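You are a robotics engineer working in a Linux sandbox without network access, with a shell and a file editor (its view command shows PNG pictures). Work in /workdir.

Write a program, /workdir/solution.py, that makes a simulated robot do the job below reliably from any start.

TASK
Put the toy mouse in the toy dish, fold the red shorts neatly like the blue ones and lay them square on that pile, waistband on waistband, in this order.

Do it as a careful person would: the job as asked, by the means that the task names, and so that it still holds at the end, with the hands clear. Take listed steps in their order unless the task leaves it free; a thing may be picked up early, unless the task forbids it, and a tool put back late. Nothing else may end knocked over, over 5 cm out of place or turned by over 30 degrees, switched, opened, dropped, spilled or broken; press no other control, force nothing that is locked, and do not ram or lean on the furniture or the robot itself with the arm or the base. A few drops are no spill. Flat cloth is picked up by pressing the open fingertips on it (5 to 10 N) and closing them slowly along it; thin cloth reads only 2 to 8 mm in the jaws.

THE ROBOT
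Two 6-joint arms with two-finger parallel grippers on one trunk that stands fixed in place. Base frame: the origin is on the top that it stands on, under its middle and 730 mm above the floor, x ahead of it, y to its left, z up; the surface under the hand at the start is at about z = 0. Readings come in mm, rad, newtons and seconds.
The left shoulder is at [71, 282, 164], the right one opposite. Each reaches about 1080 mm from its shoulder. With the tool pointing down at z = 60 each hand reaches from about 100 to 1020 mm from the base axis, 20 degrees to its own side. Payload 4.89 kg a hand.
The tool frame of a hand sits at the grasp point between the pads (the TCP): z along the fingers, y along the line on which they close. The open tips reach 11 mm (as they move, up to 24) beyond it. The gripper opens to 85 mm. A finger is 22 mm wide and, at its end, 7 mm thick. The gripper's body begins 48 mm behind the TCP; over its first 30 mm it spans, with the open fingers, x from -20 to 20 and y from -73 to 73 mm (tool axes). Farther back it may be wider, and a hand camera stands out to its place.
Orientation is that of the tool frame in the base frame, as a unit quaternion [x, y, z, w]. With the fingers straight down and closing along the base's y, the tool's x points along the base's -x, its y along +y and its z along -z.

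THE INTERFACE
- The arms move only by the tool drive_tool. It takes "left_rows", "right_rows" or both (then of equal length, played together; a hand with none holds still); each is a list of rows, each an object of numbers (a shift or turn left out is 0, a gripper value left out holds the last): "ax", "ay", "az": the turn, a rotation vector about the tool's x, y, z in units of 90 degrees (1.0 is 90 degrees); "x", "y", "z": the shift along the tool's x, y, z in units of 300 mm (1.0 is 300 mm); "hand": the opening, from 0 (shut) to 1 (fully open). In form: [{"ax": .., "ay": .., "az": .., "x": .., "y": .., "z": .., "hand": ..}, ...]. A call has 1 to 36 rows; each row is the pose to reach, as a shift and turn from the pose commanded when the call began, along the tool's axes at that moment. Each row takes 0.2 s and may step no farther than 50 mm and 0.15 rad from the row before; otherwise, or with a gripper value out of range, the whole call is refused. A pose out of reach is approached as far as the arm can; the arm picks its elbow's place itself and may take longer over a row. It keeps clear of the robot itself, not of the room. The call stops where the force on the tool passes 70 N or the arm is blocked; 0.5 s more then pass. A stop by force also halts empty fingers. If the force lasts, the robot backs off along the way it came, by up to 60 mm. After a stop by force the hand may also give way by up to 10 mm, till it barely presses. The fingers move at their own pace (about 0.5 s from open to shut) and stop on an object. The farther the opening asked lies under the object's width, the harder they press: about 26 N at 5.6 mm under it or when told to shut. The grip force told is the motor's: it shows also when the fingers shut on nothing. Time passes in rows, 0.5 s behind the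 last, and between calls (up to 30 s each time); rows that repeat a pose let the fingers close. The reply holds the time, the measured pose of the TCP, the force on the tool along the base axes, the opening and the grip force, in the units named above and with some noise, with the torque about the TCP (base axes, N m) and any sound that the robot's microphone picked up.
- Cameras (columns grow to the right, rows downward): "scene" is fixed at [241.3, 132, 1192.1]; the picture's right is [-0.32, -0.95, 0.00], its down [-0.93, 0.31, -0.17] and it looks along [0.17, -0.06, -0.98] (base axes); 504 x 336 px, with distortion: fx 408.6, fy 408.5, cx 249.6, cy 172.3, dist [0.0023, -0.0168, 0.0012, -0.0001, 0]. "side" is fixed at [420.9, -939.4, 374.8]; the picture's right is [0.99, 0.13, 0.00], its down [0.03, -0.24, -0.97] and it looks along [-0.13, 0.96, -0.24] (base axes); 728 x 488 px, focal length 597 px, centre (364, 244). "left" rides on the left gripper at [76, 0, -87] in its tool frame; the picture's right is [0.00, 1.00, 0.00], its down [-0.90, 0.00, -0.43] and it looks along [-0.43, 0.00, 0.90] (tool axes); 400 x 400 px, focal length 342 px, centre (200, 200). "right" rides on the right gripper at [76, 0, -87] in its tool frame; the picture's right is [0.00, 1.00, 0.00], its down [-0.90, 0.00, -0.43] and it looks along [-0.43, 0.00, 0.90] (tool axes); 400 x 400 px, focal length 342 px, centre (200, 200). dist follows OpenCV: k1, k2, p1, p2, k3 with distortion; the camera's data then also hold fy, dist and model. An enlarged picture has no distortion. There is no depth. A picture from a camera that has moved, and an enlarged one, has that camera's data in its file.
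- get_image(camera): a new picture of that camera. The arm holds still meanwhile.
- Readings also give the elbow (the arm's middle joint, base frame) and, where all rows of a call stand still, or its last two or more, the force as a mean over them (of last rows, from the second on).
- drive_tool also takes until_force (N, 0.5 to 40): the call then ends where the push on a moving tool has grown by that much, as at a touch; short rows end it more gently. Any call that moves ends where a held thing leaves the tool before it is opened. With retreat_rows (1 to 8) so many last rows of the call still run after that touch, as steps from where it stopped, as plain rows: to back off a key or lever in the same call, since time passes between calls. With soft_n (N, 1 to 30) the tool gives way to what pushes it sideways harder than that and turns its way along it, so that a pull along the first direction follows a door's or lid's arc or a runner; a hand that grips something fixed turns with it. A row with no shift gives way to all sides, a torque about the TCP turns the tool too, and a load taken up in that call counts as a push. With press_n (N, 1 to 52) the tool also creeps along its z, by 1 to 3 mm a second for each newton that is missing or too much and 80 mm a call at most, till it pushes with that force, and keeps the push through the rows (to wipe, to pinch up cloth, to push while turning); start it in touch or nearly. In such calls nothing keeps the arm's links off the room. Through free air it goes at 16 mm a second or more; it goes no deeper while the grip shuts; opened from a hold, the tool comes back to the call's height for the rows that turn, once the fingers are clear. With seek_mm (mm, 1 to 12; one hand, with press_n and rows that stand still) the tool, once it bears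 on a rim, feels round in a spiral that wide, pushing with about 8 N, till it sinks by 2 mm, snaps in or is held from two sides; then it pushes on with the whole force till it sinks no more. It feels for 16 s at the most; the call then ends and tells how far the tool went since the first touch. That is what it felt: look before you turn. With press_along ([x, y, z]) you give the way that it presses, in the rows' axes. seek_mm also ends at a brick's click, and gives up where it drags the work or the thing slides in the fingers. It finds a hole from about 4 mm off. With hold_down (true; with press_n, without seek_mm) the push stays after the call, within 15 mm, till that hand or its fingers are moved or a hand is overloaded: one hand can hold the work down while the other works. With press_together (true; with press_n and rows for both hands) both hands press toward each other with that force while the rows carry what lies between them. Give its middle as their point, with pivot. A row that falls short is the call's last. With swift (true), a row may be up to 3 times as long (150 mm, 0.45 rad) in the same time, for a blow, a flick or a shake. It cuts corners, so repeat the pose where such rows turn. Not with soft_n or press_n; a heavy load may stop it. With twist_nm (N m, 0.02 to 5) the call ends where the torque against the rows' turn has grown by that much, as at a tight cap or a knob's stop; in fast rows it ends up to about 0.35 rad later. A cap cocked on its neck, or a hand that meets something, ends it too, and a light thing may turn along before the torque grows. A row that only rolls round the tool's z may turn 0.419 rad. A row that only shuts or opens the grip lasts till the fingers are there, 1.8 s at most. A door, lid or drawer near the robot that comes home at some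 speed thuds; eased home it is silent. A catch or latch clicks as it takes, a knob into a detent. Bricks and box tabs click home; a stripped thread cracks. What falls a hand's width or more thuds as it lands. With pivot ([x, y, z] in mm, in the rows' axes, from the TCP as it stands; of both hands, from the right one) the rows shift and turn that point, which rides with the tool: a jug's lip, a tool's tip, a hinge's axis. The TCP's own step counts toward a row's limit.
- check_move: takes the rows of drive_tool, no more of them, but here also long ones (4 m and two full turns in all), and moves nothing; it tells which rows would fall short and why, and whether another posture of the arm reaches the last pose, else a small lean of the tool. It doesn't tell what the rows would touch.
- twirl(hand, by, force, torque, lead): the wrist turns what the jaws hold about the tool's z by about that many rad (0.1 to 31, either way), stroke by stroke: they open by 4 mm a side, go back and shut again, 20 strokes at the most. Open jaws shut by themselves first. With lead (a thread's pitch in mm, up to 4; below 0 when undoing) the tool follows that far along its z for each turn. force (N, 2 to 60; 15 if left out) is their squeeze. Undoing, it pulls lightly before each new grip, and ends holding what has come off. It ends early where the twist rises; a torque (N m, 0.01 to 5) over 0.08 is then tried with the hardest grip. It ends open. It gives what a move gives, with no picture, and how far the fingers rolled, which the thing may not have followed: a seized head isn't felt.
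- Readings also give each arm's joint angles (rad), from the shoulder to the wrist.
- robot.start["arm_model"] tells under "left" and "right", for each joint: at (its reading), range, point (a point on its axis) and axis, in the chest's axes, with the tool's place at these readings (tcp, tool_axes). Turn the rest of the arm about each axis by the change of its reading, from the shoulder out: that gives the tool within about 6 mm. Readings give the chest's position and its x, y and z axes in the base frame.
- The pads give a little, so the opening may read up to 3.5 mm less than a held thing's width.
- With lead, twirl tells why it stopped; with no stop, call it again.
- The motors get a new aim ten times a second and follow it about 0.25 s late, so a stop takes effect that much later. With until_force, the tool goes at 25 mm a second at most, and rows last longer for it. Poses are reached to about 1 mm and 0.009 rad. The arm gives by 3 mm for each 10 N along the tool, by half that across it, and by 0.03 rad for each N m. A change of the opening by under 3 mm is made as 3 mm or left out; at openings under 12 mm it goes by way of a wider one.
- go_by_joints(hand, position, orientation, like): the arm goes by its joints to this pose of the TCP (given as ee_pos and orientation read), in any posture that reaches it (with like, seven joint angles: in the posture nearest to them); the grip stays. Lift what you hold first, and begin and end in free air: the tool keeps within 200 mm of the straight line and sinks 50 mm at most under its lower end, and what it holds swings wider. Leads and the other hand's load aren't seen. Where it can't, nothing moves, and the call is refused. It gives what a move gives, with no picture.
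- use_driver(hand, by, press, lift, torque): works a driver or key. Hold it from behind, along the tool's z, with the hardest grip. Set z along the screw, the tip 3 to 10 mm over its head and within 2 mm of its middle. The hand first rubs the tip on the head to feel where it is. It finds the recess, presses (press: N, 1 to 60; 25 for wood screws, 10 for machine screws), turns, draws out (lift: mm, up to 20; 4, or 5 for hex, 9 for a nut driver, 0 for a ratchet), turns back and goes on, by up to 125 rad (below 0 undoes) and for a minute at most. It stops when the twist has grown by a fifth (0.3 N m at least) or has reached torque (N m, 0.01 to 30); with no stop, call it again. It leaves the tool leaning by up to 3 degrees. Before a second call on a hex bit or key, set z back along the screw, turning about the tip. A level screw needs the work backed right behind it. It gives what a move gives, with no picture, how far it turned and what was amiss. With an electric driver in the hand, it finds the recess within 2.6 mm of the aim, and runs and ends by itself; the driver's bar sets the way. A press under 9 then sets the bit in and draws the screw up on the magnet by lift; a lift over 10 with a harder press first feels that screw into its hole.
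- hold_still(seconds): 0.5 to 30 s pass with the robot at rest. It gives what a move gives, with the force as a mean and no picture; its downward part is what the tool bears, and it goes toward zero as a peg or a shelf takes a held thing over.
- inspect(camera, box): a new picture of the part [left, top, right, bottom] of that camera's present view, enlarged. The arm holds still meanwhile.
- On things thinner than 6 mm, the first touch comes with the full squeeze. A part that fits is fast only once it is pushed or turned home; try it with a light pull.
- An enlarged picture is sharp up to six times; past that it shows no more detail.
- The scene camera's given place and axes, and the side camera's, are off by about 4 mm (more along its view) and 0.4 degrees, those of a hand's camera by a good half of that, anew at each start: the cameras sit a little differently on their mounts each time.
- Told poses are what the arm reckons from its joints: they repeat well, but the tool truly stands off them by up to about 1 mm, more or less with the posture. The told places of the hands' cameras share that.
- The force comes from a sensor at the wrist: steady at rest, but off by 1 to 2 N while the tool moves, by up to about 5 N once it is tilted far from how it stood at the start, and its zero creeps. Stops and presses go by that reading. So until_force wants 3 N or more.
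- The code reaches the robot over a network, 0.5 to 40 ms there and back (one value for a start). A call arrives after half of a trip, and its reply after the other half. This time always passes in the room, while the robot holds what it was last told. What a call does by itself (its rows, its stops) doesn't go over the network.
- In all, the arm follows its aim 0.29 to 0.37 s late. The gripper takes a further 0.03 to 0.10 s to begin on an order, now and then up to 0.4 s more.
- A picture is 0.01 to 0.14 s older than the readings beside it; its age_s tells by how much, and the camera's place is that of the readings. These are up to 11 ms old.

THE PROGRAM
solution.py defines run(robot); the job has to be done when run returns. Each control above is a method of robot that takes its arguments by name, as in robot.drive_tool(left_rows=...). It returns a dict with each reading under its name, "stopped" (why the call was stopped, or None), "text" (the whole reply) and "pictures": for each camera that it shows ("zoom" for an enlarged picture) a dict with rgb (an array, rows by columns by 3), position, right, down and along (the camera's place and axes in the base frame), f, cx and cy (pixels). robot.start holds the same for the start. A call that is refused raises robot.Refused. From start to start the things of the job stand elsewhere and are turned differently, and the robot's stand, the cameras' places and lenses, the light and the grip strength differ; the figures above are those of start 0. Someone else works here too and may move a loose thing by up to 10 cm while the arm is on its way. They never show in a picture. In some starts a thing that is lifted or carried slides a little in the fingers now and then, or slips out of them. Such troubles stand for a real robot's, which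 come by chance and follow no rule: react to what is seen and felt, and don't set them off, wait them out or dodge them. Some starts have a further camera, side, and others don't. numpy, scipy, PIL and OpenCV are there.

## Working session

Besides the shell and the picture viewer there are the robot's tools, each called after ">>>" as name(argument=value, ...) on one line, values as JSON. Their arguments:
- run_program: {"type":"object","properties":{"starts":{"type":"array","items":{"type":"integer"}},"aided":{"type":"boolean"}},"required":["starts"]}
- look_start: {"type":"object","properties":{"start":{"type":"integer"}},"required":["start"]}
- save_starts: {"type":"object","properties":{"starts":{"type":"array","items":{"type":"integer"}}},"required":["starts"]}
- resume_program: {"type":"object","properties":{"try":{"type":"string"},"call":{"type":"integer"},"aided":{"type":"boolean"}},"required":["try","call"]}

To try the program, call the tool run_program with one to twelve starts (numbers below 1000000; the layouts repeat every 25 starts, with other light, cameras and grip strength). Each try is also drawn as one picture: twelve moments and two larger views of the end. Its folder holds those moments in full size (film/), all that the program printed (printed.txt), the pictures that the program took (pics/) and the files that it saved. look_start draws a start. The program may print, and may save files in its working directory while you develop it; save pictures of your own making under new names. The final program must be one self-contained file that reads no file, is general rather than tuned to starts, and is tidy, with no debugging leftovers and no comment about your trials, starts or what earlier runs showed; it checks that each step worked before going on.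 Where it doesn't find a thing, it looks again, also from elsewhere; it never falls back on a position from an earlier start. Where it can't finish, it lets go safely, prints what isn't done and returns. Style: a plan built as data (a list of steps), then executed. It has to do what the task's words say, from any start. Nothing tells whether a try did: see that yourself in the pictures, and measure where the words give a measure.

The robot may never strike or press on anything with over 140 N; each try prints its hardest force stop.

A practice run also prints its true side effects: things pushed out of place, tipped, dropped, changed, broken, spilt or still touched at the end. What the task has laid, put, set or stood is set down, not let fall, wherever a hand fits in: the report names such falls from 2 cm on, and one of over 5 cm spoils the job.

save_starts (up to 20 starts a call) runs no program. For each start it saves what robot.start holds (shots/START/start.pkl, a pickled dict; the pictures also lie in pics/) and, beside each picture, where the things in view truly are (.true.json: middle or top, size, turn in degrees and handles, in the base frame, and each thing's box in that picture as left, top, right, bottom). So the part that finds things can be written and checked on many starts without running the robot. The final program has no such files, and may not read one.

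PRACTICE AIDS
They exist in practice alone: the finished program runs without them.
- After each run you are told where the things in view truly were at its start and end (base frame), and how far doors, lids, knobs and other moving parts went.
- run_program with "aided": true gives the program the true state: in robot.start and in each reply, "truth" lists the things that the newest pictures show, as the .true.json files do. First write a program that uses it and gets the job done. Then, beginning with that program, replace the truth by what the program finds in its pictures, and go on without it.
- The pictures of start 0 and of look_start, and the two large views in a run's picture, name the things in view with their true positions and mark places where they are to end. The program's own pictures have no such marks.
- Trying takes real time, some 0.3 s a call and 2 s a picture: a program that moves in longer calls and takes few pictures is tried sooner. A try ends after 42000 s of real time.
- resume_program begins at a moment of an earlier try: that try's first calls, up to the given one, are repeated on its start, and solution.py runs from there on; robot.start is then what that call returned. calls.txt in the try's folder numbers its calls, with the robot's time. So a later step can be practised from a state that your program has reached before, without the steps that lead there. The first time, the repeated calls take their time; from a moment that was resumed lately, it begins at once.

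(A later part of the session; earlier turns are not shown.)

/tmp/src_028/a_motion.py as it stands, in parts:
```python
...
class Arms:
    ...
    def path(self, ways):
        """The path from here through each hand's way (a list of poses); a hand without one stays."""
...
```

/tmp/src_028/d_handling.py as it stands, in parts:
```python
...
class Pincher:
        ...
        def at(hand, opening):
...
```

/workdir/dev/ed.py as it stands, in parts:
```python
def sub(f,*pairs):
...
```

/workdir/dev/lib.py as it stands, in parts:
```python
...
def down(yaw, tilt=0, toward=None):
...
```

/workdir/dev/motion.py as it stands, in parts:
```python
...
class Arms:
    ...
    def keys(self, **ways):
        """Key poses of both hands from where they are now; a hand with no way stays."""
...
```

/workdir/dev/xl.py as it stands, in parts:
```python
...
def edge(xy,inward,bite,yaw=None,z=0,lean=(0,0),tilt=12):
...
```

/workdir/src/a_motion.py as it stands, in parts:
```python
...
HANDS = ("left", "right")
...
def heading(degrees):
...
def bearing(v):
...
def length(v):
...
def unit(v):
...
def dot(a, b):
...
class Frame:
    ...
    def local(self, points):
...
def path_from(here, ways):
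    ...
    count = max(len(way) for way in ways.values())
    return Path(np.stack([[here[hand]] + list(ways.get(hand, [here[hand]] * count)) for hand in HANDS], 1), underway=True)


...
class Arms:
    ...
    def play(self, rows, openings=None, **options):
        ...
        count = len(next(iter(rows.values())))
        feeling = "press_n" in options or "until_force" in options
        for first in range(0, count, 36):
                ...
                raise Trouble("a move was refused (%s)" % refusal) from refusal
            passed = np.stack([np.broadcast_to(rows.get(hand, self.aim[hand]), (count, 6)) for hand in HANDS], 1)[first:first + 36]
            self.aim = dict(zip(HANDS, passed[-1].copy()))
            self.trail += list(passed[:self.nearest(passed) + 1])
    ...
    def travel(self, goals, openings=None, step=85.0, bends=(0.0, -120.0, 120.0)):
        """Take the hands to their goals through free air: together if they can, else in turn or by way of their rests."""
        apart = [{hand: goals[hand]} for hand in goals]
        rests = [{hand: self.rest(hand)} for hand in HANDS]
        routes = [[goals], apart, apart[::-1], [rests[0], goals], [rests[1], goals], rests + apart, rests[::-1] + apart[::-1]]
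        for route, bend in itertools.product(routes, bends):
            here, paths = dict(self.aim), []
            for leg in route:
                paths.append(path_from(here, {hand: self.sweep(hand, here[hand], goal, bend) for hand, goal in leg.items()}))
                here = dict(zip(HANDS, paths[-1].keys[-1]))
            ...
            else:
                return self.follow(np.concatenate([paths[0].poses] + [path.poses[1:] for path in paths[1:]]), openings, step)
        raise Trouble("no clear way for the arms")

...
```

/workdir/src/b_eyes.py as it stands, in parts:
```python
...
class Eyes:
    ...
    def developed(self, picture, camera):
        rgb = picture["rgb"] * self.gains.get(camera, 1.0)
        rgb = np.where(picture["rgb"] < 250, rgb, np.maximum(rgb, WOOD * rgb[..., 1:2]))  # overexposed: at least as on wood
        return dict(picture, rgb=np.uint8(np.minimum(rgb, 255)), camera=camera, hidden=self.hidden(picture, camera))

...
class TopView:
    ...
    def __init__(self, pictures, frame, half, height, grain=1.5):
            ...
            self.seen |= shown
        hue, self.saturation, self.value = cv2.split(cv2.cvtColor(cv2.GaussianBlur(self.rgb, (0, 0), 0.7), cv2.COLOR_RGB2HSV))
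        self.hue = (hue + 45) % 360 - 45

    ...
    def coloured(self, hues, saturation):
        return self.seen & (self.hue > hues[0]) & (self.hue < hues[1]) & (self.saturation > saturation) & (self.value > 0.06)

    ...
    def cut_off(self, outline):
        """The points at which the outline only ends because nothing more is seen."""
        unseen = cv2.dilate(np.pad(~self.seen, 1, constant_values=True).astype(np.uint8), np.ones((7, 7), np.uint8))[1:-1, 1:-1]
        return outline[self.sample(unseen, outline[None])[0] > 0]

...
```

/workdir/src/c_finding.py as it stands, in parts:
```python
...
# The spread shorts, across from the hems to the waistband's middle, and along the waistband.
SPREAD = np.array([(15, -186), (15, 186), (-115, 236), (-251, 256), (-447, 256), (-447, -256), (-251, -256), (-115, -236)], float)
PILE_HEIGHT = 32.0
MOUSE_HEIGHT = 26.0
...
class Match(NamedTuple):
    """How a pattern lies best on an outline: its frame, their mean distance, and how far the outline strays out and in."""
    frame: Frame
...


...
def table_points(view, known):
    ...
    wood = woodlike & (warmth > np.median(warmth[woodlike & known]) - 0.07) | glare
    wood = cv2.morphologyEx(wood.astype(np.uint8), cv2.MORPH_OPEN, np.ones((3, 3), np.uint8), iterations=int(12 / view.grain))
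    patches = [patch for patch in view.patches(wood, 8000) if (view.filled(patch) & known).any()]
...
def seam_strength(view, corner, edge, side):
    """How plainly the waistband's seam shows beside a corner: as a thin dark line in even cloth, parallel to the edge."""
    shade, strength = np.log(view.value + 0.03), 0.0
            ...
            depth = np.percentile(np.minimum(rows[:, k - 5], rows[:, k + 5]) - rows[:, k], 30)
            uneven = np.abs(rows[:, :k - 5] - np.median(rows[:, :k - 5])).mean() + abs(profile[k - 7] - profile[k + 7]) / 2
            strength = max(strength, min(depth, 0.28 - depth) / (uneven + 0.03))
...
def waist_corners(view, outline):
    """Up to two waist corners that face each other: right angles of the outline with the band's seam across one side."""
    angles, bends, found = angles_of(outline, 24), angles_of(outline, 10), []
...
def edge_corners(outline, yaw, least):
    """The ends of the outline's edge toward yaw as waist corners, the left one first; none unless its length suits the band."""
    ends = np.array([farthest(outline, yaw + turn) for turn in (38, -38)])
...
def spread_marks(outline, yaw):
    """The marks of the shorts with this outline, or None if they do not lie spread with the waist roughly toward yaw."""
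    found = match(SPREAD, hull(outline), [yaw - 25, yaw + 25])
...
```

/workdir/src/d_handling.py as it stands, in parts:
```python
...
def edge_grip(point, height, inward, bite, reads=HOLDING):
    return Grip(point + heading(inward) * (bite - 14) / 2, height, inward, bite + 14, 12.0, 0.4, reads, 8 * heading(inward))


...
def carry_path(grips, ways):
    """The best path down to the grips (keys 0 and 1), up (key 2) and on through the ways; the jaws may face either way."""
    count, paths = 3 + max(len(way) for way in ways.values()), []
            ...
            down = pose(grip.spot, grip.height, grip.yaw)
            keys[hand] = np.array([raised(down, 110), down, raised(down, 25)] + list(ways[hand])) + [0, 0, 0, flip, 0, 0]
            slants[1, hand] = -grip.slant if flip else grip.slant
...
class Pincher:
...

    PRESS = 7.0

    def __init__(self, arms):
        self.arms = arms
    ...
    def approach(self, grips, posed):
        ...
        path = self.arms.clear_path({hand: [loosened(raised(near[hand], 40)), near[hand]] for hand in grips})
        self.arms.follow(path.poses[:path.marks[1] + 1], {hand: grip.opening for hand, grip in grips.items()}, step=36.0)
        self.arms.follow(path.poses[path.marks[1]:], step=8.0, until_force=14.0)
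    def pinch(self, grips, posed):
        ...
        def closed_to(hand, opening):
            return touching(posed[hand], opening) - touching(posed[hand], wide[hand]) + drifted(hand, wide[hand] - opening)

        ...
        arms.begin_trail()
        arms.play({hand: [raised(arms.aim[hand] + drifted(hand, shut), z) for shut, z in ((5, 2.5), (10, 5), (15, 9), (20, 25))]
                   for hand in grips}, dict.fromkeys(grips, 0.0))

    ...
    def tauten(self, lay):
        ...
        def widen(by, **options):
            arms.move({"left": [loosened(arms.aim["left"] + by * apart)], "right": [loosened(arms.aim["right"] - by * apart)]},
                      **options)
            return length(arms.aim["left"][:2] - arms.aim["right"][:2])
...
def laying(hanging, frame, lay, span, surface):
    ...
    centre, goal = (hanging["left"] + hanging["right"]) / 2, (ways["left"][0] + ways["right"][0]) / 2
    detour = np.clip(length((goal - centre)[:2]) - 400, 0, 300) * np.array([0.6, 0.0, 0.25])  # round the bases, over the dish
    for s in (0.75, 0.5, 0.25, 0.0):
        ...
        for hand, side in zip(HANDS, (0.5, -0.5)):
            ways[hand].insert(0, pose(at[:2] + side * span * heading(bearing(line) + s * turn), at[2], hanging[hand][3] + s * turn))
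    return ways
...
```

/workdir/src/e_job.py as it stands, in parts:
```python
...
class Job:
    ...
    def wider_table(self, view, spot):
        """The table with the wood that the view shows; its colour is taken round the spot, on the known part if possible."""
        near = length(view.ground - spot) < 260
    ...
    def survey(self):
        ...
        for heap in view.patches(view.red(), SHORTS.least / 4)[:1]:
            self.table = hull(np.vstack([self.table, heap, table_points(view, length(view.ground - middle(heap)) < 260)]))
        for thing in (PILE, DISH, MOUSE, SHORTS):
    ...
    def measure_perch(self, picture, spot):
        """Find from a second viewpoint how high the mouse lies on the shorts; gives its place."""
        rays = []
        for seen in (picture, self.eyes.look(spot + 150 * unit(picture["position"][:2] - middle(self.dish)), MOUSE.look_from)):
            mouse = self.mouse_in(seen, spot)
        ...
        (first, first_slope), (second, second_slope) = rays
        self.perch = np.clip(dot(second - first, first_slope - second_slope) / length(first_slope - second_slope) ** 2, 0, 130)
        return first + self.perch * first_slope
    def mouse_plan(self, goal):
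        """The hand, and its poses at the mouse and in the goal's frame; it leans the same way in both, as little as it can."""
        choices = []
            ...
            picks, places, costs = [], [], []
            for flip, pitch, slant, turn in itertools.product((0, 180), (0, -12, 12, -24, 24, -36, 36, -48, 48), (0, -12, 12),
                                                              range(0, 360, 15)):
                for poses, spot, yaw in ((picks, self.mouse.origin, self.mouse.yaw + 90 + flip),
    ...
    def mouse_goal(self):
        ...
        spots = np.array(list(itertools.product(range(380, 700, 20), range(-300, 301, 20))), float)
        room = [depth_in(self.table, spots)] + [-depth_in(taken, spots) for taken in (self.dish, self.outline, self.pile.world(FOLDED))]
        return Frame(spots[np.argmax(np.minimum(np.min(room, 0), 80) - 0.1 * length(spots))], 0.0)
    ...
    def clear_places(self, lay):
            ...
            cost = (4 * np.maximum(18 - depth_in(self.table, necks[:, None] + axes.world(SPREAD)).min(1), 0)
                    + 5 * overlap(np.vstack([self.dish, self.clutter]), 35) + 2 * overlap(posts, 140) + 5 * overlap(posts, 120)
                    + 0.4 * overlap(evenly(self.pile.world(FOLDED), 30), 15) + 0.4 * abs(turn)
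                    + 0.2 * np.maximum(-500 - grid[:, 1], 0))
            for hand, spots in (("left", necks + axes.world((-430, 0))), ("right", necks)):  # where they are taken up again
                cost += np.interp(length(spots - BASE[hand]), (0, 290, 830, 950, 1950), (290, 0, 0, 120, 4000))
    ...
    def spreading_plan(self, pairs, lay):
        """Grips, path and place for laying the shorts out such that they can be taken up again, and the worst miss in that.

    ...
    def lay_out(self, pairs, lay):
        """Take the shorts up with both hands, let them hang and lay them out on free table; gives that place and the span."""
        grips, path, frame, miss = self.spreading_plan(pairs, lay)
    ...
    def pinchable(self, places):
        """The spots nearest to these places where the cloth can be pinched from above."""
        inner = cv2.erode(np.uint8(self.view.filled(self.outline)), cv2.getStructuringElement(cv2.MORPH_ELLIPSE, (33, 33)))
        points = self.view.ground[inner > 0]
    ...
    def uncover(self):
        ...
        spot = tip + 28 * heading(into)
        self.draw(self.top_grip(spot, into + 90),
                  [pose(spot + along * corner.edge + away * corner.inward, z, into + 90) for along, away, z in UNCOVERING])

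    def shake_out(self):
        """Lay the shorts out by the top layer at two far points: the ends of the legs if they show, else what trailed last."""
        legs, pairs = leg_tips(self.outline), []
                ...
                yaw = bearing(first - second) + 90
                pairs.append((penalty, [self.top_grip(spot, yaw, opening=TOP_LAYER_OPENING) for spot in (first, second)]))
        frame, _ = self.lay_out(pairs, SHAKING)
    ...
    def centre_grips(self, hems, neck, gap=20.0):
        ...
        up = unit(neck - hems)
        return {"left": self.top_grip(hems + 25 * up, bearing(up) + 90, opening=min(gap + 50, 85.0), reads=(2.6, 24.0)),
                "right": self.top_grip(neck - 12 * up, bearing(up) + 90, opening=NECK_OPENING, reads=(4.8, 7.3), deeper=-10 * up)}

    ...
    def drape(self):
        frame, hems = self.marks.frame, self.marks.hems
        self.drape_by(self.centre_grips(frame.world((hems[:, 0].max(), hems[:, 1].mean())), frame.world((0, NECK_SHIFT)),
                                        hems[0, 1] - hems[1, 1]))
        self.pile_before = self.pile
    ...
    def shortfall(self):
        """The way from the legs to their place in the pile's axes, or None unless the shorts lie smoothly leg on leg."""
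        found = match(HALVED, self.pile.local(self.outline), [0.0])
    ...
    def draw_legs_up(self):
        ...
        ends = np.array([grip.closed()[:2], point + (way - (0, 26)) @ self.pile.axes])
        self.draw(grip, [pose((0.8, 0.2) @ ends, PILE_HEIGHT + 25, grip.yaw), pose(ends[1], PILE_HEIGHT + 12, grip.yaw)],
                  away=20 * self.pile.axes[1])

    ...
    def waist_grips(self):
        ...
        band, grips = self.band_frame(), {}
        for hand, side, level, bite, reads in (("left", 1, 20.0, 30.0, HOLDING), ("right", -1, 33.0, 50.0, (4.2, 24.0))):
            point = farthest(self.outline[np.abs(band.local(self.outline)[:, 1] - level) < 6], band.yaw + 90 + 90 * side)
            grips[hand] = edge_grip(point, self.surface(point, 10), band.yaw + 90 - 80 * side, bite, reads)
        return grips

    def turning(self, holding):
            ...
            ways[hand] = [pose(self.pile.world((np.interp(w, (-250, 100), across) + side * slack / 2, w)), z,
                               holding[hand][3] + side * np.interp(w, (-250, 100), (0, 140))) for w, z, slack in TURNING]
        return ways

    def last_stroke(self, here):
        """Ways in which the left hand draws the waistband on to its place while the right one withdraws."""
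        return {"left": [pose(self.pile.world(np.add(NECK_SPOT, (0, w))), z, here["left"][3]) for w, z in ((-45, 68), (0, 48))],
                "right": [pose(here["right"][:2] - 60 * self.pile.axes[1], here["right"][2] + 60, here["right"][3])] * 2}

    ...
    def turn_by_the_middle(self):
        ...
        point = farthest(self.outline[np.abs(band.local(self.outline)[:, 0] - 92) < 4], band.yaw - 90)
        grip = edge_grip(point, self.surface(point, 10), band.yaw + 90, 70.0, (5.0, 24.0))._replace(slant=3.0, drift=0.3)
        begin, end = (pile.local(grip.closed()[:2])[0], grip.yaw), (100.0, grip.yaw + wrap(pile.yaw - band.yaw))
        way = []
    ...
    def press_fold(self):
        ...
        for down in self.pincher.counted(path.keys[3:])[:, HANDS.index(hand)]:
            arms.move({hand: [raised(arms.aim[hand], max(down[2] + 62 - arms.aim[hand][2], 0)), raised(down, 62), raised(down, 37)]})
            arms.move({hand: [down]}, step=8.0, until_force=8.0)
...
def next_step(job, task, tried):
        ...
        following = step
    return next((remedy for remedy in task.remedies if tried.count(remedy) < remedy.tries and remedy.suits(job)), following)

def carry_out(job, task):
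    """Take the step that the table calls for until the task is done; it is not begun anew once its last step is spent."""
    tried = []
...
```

```bash
cd /workdir && cat > /tmp/wrap.py <<'EOF'
import sys; sys.path.insert(0,'dev')
from ed import sub
sub('src/a_motion.py',
'''    return Path(np.stack([[here[hand]] + list(ways.get(hand, [here[hand]] * count)) for hand in HANDS], 1), underway=True)''',
'''    keys = [[here[hand]] + list(ways.get(hand, [here[hand]] * count)) for hand in HANDS]
    return Path(np.stack(keys, 1), underway=True)''',
'''            passed = np.stack([np.broadcast_to(rows.get(hand, self.aim[hand]), (count, 6)) for hand in HANDS], 1)[first:first + 36]
''','''            passed = both[first:first + 36]
''',
'''        feeling = "press_n" in options''',
'''        both = np.stack([np.broadcast_to(rows.get(hand, self.aim[hand]), (count, 6)) for hand in HANDS], 1)
        feeling = "press_n" in options''',
'''"""Take the hands to their goals through free air: together if they can, else in turn or by way of their rests."""''',
'''"""Take the hands to their goals through free air: together, else in turn or by way of their rests."""''',
'''        routes = [[goals], apart, apart[::-1], [rests[0], goals], [rests[1], goals], rests + apart, rests[::-1] + apart[::-1]]''',
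'''        routes = [[goals], apart, apart[::-1], [rests[0], goals], [rests[1], goals],
                  rests + apart, rests[::-1] + apart[::-1]]''',
'''                paths.append(path_from(here, {hand: self.sweep(hand, here[hand], goal, bend) for hand, goal in leg.items()}))''',
'''                ways = {hand: self.sweep(hand, here[hand], goal, bend) for hand, goal in leg.items()}
                paths.append(path_from(here, ways))''',
'''                return self.follow(np.concatenate([paths[0].poses] + [path.poses[1:] for path in paths[1:]]), openings, step)''',
'''                poses = np.concatenate([paths[0].poses] + [path.poses[1:] for path in paths[1:]])
                return self.follow(poses, openings, step)''')
sub('src/b_eyes.py',
'''        rgb = np.where(picture["rgb"] < 250, rgb, np.maximum(rgb, WOOD * rgb[..., 1:2]))  # overexposed: at least as on wood''',
'''        overexposed = picture["rgb"] >= 250
        rgb = np.where(overexposed, np.maximum(rgb, WOOD * rgb[..., 1:2]), rgb)''',
'''        hue, self.saturation, self.value = cv2.split(cv2.cvtColor(cv2.GaussianBlur(self.rgb, (0, 0), 0.7), cv2.COLOR_RGB2HSV))''',
'''        blurred = cv2.GaussianBlur(self.rgb, (0, 0), 0.7)
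        hue, self.saturation, self.value = cv2.split(cv2.cvtColor(blurred, cv2.COLOR_RGB2HSV))''',
'''        return self.seen & (self.hue > hues[0]) & (self.hue < hues[1]) & (self.saturation > saturation) & (self.value > 0.06)''',
'''        tinted = (self.hue > hues[0]) & (self.hue < hues[1])
        return self.seen & tinted & (self.saturation > saturation) & (self.value > 0.06)''',
'''        unseen = cv2.dilate(np.pad(~self.seen, 1, constant_values=True).astype(np.uint8), np.ones((7, 7), np.uint8))[1:-1, 1:-1]''',
'''        unseen = np.pad(~self.seen, 1, constant_values=True).astype(np.uint8)
        unseen = cv2.dilate(unseen, np.ones((7, 7), np.uint8))[1:-1, 1:-1]''')
sub('src/c_finding.py',
'''SPREAD = np.array([(15, -186), (15, 186), (-115, 236), (-251, 256), (-447, 256), (-447, -256), (-251, -256), (-115, -236)], float)''',
'''SPREAD = np.array([(15, -186), (15, 186), (-115, 236), (-251, 256),
                   (-447, 256), (-447, -256), (-251, -256), (-115, -236)], float)''',
'''"""How a pattern lies best on an outline: its frame, their mean distance, and how far the outline strays out and in."""''',
'''"""How a pattern lies on an outline: its frame, their mean distance, and how far the outline strays out and in."""''',
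'''    wood = cv2.morphologyEx(wood.astype(np.uint8), cv2.MORPH_OPEN, np.ones((3, 3), np.uint8), iterations=int(12 / view.grain))''',
'''    wood = cv2.morphologyEx(np.uint8(wood), cv2.MORPH_OPEN, np.ones((3, 3), np.uint8), iterations=int(12 / view.grain))''',
'''"""How plainly the waistband's seam shows beside a corner: as a thin dark line in even cloth, parallel to the edge."""''',
'''"""How plainly the waistband's seam shows beside a corner: a thin dark line in even cloth, along the edge."""''',
'''            uneven = np.abs(rows[:, :k - 5] - np.median(rows[:, :k - 5])).mean() + abs(profile[k - 7] - profile[k + 7]) / 2''',
'''            band = rows[:, :k - 5]
            uneven = np.abs(band - np.median(band)).mean() + abs(profile[k - 7] - profile[k + 7]) / 2''',
'''"""Up to two waist corners that face each other: right angles of the outline with the band's seam across one side."""''',
'''"""Up to two waist corners that face each other: right angles of the outline with the band's seam beside them."""''',
'''"""The ends of the outline's edge toward yaw as waist corners, the left one first; none unless its length suits the band."""''',
'''"""The ends of the outline's edge toward yaw as waist corners, left first; none unless it suits the band."""''',
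'''"""The marks of the shorts with this outline, or None if they do not lie spread with the waist roughly toward yaw."""''',
'''"""The marks of the shorts with this outline, or None unless they lie spread with the waist about toward yaw."""''')
sub('src/d_handling.py',
'''    return Grip(point + heading(inward) * (bite - 14) / 2, height, inward, bite + 14, 12.0, 0.4, reads, 8 * heading(inward))''',
'''    return Grip(point + heading(inward) * (bite - 14) / 2, height, inward,
                opening=bite + 14, slant=12.0, drift=0.4, reads=reads, deeper=8 * heading(inward))''',
'''"""The best path down to the grips (keys 0 and 1), up (key 2) and on through the ways; the jaws may face either way."""''',
'''"""The best path down to the grips (keys 0, 1), up (key 2) and through the ways; the jaws may face either way."""''',
'''            keys[hand] = np.array([raised(down, 110), down, raised(down, 25)] + list(ways[hand])) + [0, 0, 0, flip, 0, 0]''',
'''            keys[hand] = np.array([raised(down, 110), down, raised(down, 25), *ways[hand]]) + [0, 0, 0, flip, 0, 0]''',
'''        self.arms.follow(path.poses[:path.marks[1] + 1], {hand: grip.opening for hand, grip in grips.items()}, step=36.0)''',
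'''        openings = {hand: grip.opening for hand, grip in grips.items()}
        self.arms.follow(path.poses[:path.marks[1] + 1], openings, step=36.0)''',
'''            return touching(posed[hand], opening) - touching(posed[hand], wide[hand]) + drifted(hand, wide[hand] - opening)''',
'''            rise = touching(posed[hand], opening) - touching(posed[hand], wide[hand])
            return rise + drifted(hand, wide[hand] - opening)''',
'''        arms.play({hand: [raised(arms.aim[hand] + drifted(hand, shut), z) for shut, z in ((5, 2.5), (10, 5), (15, 9), (20, 25))]
                   for hand in grips}, dict.fromkeys(grips, 0.0))''',
'''        arms.play({hand: [raised(arms.aim[hand] + drifted(hand, shut), z) for shut, z in self.LIFT] for hand in grips},
                  dict.fromkeys(grips, 0.0))''',
'''    PRESS = 7.0
''','''    PRESS = 7.0
    LIFT = ((5, 2.5), (10, 5), (15, 9), (20, 25))  # how the fingertips rise as the jaws shut their last millimetres
''',
'''            arms.move({"left": [loosened(arms.aim["left"] + by * apart)], "right": [loosened(arms.aim["right"] - by * apart)]},
                      **options)''',
'''            arms.move({"left": [loosened(arms.aim["left"] + by * apart)],
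                       "right": [loosened(arms.aim["right"] - by * apart)]}, **options)''',
'''    detour = np.clip(length((goal - centre)[:2]) - 400, 0, 300) * np.array([0.6, 0.0, 0.25])  # round the bases, over the dish''',
'''    # A long way bends round the arms' bases and rises over the dish.
    detour = np.clip(length((goal - centre)[:2]) - 400, 0, 300) * np.array([0.6, 0.0, 0.25])''',
'''            ways[hand].insert(0, pose(at[:2] + side * span * heading(bearing(line) + s * turn), at[2], hanging[hand][3] + s * turn))''',
'''            spot = at[:2] + side * span * heading(bearing(line) + s * turn)
            ways[hand].insert(0, pose(spot, at[2], hanging[hand][3] + s * turn))''')
sub('src/e_job.py',
'''"""The table with the wood that the view shows; its colour is taken round the spot, on the known part if possible."""''',
'''"""The table with the wood that the view shows, told by its colour round the spot, best on the known part."""''',
'''            self.table = hull(np.vstack([self.table, heap, table_points(view, length(view.ground - middle(heap)) < 260)]))''',
'''            near = length(view.ground - middle(heap)) < 260
            self.table = hull(np.vstack([self.table, heap, table_points(view, near)]))''',
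'''        rays = []
        for seen in (picture, self.eyes.look(spot + 150 * unit(picture["position"][:2] - middle(self.dish)), MOUSE.look_from)):''',
'''        rays, aside = [], spot + 150 * unit(picture["position"][:2] - middle(self.dish))
        for seen in (picture, self.eyes.look(aside, MOUSE.look_from)):''',
'''        self.perch = np.clip(dot(second - first, first_slope - second_slope) / length(first_slope - second_slope) ** 2, 0, 130)''',
'''        parallax = first_slope - second_slope
        self.perch = np.clip(dot(second - first, parallax) / length(parallax) ** 2, 0, 130)''',
'''"""The hand, and its poses at the mouse and in the goal's frame; it leans the same way in both, as little as it can."""''',
'''"""The hand, and its poses at the mouse and in the goal's frame, with the same, least lean in both."""''',
'''            for flip, pitch, slant, turn in itertools.product((0, 180), (0, -12, 12, -24, 24, -36, 36, -48, 48), (0, -12, 12),
                                                              range(0, 360, 15)):''',
'''            for flip, pitch, slant, turn in itertools.product((0, 180), (0, -12, 12, -24, 24, -36, 36, -48, 48),
                                                              (0, -12, 12), range(0, 360, 15)):''',
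'''        room = [depth_in(self.table, spots)] + [-depth_in(taken, spots) for taken in (self.dish, self.outline, self.pile.world(FOLDED))]''',
'''        taken = self.dish, self.outline, self.pile.world(FOLDED)
        room = [depth_in(self.table, spots)] + [-depth_in(outline, spots) for outline in taken]''',
'''                    + 5 * overlap(np.vstack([self.dish, self.clutter]), 35) + 2 * overlap(posts, 140) + 5 * overlap(posts, 120)
''','''                    + 5 * overlap(np.vstack([self.dish, self.clutter]), 35)
                    + 2 * overlap(posts, 140) + 5 * overlap(posts, 120)
''',
'''("right", necks)):  # where they are taken up again''','''("right", necks)):  # the next pinches''',
'''"""Grips, path and place for laying the shorts out such that they can be taken up again, and the worst miss in that.''',
'''"""Grips, path and place for laying the shorts out such that they can be taken up again, and the worst miss.''',
'''"""Take the shorts up with both hands, let them hang and lay them out on free table; gives that place and the span."""''',
'''"""Take the shorts up with both hands and lay them out on free table; gives that place and the span."""''',
'''        inner = cv2.erode(np.uint8(self.view.filled(self.outline)), cv2.getStructuringElement(cv2.MORPH_ELLIPSE, (33, 33)))''',
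'''        disc = cv2.getStructuringElement(cv2.MORPH_ELLIPSE, (33, 33))
        inner = cv2.erode(np.uint8(self.view.filled(self.outline)), disc)''',
'''        self.draw(self.top_grip(spot, into + 90),
                  [pose(spot + along * corner.edge + away * corner.inward, z, into + 90) for along, away, z in UNCOVERING])''',
'''        way = [pose(spot + along * corner.edge + away * corner.inward, z, into + 90) for along, away, z in UNCOVERING]
        self.draw(self.top_grip(spot, into + 90), way)''',
'''"""Lay the shorts out by the top layer at two far points: the ends of the legs if they show, else what trailed last."""''',
'''"""Lay the shorts out by two far points of the top layer: the legs' ends if they show, else what trails."""''',
'''                pairs.append((penalty, [self.top_grip(spot, yaw, opening=TOP_LAYER_OPENING) for spot in (first, second)]))''',
'''                pair = [self.top_grip(spot, yaw, opening=TOP_LAYER_OPENING) for spot in (first, second)]
                pairs.append((penalty, pair))''',
'''        return {"left": self.top_grip(hems + 25 * up, bearing(up) + 90, opening=min(gap + 50, 85.0), reads=(2.6, 24.0)),
                "right": self.top_grip(neck - 12 * up, bearing(up) + 90, opening=NECK_OPENING, reads=(4.8, 7.3), deeper=-10 * up)}''',
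'''        yaw = bearing(up) + 90
        return {"left": self.top_grip(hems + 25 * up, yaw, opening=min(gap + 50, 85.0), reads=(2.6, 24.0)),
                "right": self.top_grip(neck - 12 * up, yaw, opening=NECK_OPENING, reads=(4.8, 7.3), deeper=-10 * up)}''',
'''        self.drape_by(self.centre_grips(frame.world((hems[:, 0].max(), hems[:, 1].mean())), frame.world((0, NECK_SHIFT)),
                                        hems[0, 1] - hems[1, 1]))''',
'''        ends = frame.world([(hems[:, 0].max(), hems[:, 1].mean()), (0, NECK_SHIFT)])
        self.drape_by(self.centre_grips(*ends, hems[0, 1] - hems[1, 1]))''',
'''"""The way from the legs to their place in the pile's axes, or None unless the shorts lie smoothly leg on leg."""''',
'''"""The way from the legs to their place in the pile's axes; None unless they lie smoothly on each other."""''',
'''        self.draw(grip, [pose((0.8, 0.2) @ ends, PILE_HEIGHT + 25, grip.yaw), pose(ends[1], PILE_HEIGHT + 12, grip.yaw)],
                  away=20 * self.pile.axes[1])''',
'''        poses = [pose((0.8, 0.2) @ ends, PILE_HEIGHT + 25, grip.yaw), pose(ends[1], PILE_HEIGHT + 12, grip.yaw)]
        self.draw(grip, poses, away=20 * self.pile.axes[1])''',
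'''        for hand, side, level, bite, reads in (("left", 1, 20.0, 30.0, HOLDING), ("right", -1, 33.0, 50.0, (4.2, 24.0))):
            point = farthest(self.outline[np.abs(band.local(self.outline)[:, 1] - level) < 6], band.yaw + 90 + 90 * side)''',
'''        for hand, side, level, bite, reads in (("left", 1, 20.0, 30.0, HOLDING),
                                               ("right", -1, 33.0, 50.0, (4.2, 24.0))):
            sides = self.outline[np.abs(band.local(self.outline)[:, 1] - level) < 6]
            point = farthest(sides, band.yaw + 90 + 90 * side)''',
'''                               holding[hand][3] + side * np.interp(w, (-250, 100), (0, 140))) for w, z, slack in TURNING]''',
'''                               holding[hand][3] + side * np.interp(w, (-250, 100), (0, 140)))
                          for w, z, slack in TURNING]''',
'''        return {"left": [pose(self.pile.world(np.add(NECK_SPOT, (0, w))), z, here["left"][3]) for w, z in ((-45, 68), (0, 48))],
                "right": [pose(here["right"][:2] - 60 * self.pile.axes[1], here["right"][2] + 60, here["right"][3])] * 2}''',
'''        left, right = here["left"], here["right"]
        return {"left": [pose(self.pile.world(np.add(NECK_SPOT, (0, w))), z, left[3]) for w, z in ((-45, 68), (0, 48))],
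                "right": [pose(right[:2] - 60 * self.pile.axes[1], right[2] + 60, right[3])] * 2}''',
'''        grip = edge_grip(point, self.surface(point, 10), band.yaw + 90, 70.0, (5.0, 24.0))._replace(slant=3.0, drift=0.3)''',
'''        grip = edge_grip(point, self.surface(point, 10), band.yaw + 90, 70.0, (5.0, 24.0))
        grip = grip._replace(slant=3.0, drift=0.3)''',
'''            arms.move({hand: [raised(arms.aim[hand], max(down[2] + 62 - arms.aim[hand][2], 0)), raised(down, 62), raised(down, 37)]})''',
'''            clear = raised(arms.aim[hand], max(down[2] + 62 - arms.aim[hand][2], 0))
            arms.move({hand: [clear, raised(down, 62), raised(down, 37)]})''',
'''    return next((remedy for remedy in task.remedies if tried.count(remedy) < remedy.tries and remedy.suits(job)), following)''',
'''    remedies = (remedy for remedy in task.remedies if tried.count(remedy) < remedy.tries and remedy.suits(job))
    return next(remedies, following)''',
'''"""Take the step that the table calls for until the task is done; it is not begun anew once its last step is spent."""''',
'''"""Take the step that the table calls for, until the task is done or that step or the last one is spent."""''')
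EOF
python3 /tmp/wrap.py && python3 dev/lint.py | tail -12 && dev/full.sh && cat dev/fin.py dev/last.py; grep -n "def loadpic" -A14 dev/*.py | head -40; ls; ls runs | tail -3
```

```text
unused __init__ 65
unused __init__ 197
unused __init__ 255
unused __init__ 433
unused __init__ 506
unused __init__ 884
unused __init__ 1127
1811 lines; >120: 0 >130: 0
Not done: put the toy mouse in the toy dish.
Not done: fold the red shorts onto the pile.
Not done: check that the mouse has stayed in the dish.

real 2 s
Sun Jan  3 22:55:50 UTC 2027
# fin.py RUN[:start].. : measures of each look after a turn
exec(open('/workdir/dev/all.py').read())
for a in sys.argv[1:]:
  run=int(a.split(':')[0])
  for s in ([int(a.split(':')[1])] if ':' in a else starts(run)):
    j,G=groups(run,s)
    for k,g in enumerate(G):
        if g[0]!='turn_waist': continue
        see(j,G[k-1][1]); b=j.band_frame(); ends=j.pile.local([farthest(j.outline,j.pile.yaw+t) for t in(-135,-55)]); sf=j.shortfall()
        t=see(j,g[1]); l=j.pile.local(j.outline); m=match(FOLDED,l,[0.0]); top=l[l[:,1]>235]
        if not len(top): continue
        print(run,s,'before: band r %.0f..%.0f w %.0f %.0f'%(*ends[:,0],*ends[:,1]),'short',sf,'| r %.0f..%.0f w %.0f..%.0f'%(l[:,0].min(),l[:,0].max(),l[:,1].min(),l[:,1].max()),'band r %.0f..%.0f'%(top[:,0].min(),top[:,0].max()),'in %.0f crease %.2f'%(m.inward,creased_share(j.view,j.pile.world(PANEL))),'top %d'%t['top_z'] if t else '')
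# last.py cols RUN_START.. : the last look of each of these tries
exec(open('/workdir/dev/all.py').read())
cols=int(sys.argv[1]); px=int(os.environ.get('PX',min(360,1800//cols))); ims=[];lab=[]
for a in sys.argv[2:]:
    for f in sorted(glob.glob('/workdir/runs/%03d_start%s'%(int(a.split(':')[0]),a.split(':')[1] if ':' in a else '*'))):
        run,s=map(int,f.split('/')[-1].split('_start')); d=load(run,s); j=Job.__new__(Job); j.pile=Frame(*d['pile']); G=[]
        for p in d['pics']:
            if 'look_at_shorts' not in p['by']: continue
            if 'judge' not in p['by']: G.append([p])
            elif p['f']>400: G[-1].insert(0,p)
            else: G[-1].append(p)
        for n,g in list(enumerate(G))[int(os.environ.get('FROM',-1)):int(os.environ.get('TO',999))]:
            try: t=see(j,g)
            except IndexError: continue
            o=j.pile.local(j.outline); o=np.vstack([o,[(0,0),(317,278)]]) if (depth_in([(0,0),(317,0),(317,278),(0,278)],o)>50).any() else o
            c=(o.min(0)+o.max(0))/2; half=np.ptp(o,axis=0).max()/2+15
            v=TopView(g,Frame(j.pile.world(c),j.pile.yaw-90),half,j.relief,2*half/px); im=img(v); im[~v.seen]//=2
            draw(im,v,j.pile.world([(0,0),(317,0),(317,278),(0,278)]),(255,255,255))
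            for q in j.corners: draw(im,v,[q.point+25*q.inward,q.point,q.point+50*q.edge],(0,255,255),False)
            if t:
                for q in t['own_corners']: mark(im,v,q[:2],r=3)
                mark(im,v,t['neck'][:2],(255,255,0),3)
            ims.append(im); lab.append(f"{run}/{s}:{n}")
save(ims,cols,lab,(px,px))
if os.environ.get('TAGS'):
    ims=ims[-1:];lab=lab[-1:]
    for p in d['pics']:
        if 'tag' in p: ims.append(p['rgb'][::-1,:,::-1][:,:]); lab.append(p['tag'])
    save(ims,cols,lab,(px,px))
dev/geo.py:2:def loadpic(path):
dev/geo.py-3-    p=json.load(open(path.replace('.png','.json')))
dev/geo.py-4-    p={k:(np.array(v) if isinstance(v,list) else v) for k,v in p.items()}
dev/geo.py-5-    p['rgb']=cv2.imread(path)[...,::-1].copy()
dev/geo.py-6-    return p
dev/geo.py-7-def project(p,P):
dev/geo.py-8-    d=np.asarray(P,float)-p['position']
dev/geo.py-9-    z=d@p['along']; x=d@p['right']/z; y=d@p['down']/z
dev/geo.py-10-    if p.get('dist') is not None:
dev/geo.py-11-        k1,k2,p1,p2,k3=p['dist']; r=x*x+y*y; g=1+k1*r+k2*r*r+k3*r**3
dev/geo.py-12-        x,y=x*g+2*p1*x*y+p2*(r+2*x*x), y*g+p1*(r+2*y*y)+2*p2*x*y
dev/geo.py-13-    return np.stack([p['cx']+p['f']*x,p['cy']+p.get('fy',p['f'])*y],-1)
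dev/geo.py-14-def top(p,x0,x1,y0,y1,res,z=0):
dev/geo.py-15-    # rows: x decreasing, cols: y decreasing
dev/geo.py-16-    X,Y=np.meshgrid(np.arange(x1,x0,-res),np.arange(y1,y0,-res),indexing='ij')
bak
dev
pics
runs
shots
solution.py
src
start0
v
070_start246
070_start271
070_start296
```

```bash
cd /workdir && cat src/[a-y]_*.py > solution.py && python3 -m pyflakes solution.py; python3 -c "import solution" && cp -r src bak/src_071 && grep -nE "truth|pickle|open\(" solution.py; cat dev/all.py
```

```text
import sys,glob,pickle,json,os
sys.path.insert(0,'/workdir/dev')
from mont import *
from geo import loadpic
from lay2 import L
from fake import Fake
exec(''.join(open(f).read() for f in sorted(glob.glob('/workdir/src/[a-y]_*.py'))))
np.set_printoptions(precision=1, suppress=True, linewidth=160)
def img(v): return (v.rgb[...,::-1]*255).astype(np.uint8).copy()
def draw(im,v,P,c=(0,255,0),closed=True,t=1): cv2.polylines(im,[np.round(v.pixels(P)*8).astype(np.int32)],closed,c,t,cv2.LINE_AA,3)
def mark(im,v,p,c=(0,255,0),r=4): cv2.circle(im,tuple(np.round(v.pixels(p)).astype(int).tolist()),r,c,1,cv2.LINE_AA)
def save(ims,cols,labels=None,size=None,name='a'): cv2.imwrite(f'/workdir/v/{name}.png',mont([i[::-1].copy() for i in ims],cols,labels,size))
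def PF(s): return Frame(L[s]['o'],L[s]['yaw'])
def load(run,s):
    d=pickle.load(open(f'/workdir/runs/{run:03d}_start{s}/data.pkl','rb'))
    for p in d['pics']:
        if 'png' in p: p['rgb']=cv2.imdecode(p['png'],1); b,sh=p['hid']; p['hidden']=np.unpackbits(b)[:sh[0]*sh[1]].reshape(sh)
    return d
def CF(s):
    "the heap's corner frame in a layout"
    a=np.array([(110,-107),(212,-25),(150,60),(15,-4)],float); b=L[s]['own'][:,:2]
    m=(a-a.mean(0)).T@(b-b.mean(0)); yaw=bearing((m[0,0]+m[1,1],m[0,1]-m[1,0]))
    return Frame(b.mean(0)-Frame((0,0),yaw).world(a.mean(0)),yaw)
def stub(s):
    j=Job(Fake(s)); l=L[s]; j.arms.travel({h:Arms.rest(h) for h in HANDS})
    fs=[f for f in sorted(glob.glob(f'/workdir/runs/*_start{s}/data.pkl'))[::-1] if int(f.split('/')[3][:3])>=24]
    if fs: j.table=pickle.load(open(fs[0],'rb'))['table']
    j.pile=PF(s); j.dish=Frame(l['dish'],l['dyaw']).world([(-75,-55),(75,-55),(75,55),(-75,55)])
    return j
def views(run,s):
    d=load(run,s); j=Job.__new__(Job); j.pile=Frame(*d['pile']); j.dish=d['dish']; j.table=d['table']; groups=[]
    for p in d['pics']:
        if 'look_at_shorts' not in p['by']: continue
        if 'judge' not in p['by']: groups.append([p])
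        elif p['f']>400: groups[-1].insert(0,p)
        else: groups[-1].append(p)
    return j,groups
def starts(run): return sorted(int(f.split('start')[1]) for f in glob.glob(f'/workdir/runs/{run:03d}_start*'))
def shorts_view(j,g):
    t=[p['truth'] for p in g if p['truth']]; t=t[0] if t else None
    v=TopView(g,Frame(j.pile.world((150,-450)),0),1000,j.relief,4); o=v.patches(v.red(),0)[0]; c=middle(hull(o))
    v=TopView(g,Frame(c,0),length(o-c).max()+105,j.relief,1.0)
    return v,smooth(v.patches(v.red(),0)[0],2.0),t
STEPS=('uncover','open_up','shake_out','drape_anew','turn_waist_back','spread_by','spread','close_legs','drape','draw_legs_up','turn_waist','square_up','let_go')
def groups(run,s):
    "job, and a list of [step before, pictures of the look, pictures in the next step]"
    d=load(run,s); j=Job.__new__(Job); j.pile=Frame(*d['pile']); j.dish=d['dish']; j.table=d['table']; G=[]; step='heap'; fresh=True
    for p in d['pics']:
        if 'look_at_shorts' not in p['by']:
            k=[k for k in STEPS if k in p['by']]
            if k and G: step=k[0]; fresh=True; G[-1][2].append(p)
        elif 'judge' not in p['by']:
            if fresh: G.append([step,[p],[]])
            else: G[-1][1]=[p]
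            fresh=False
        elif p['f']>400: G[-1][1].insert(0,p)
        else: G[-1][1].append(p)
    return j,G
def see(j,g):
    j.view,j.outline,t=shorts_view(j,g); j.marks=spread_marks(j.outline,j.pile.yaw)
    j.corners=j.marks.corners if j.marks else waist_corners(j.view,j.outline); return t
python3.13: No module named pyflakes
```

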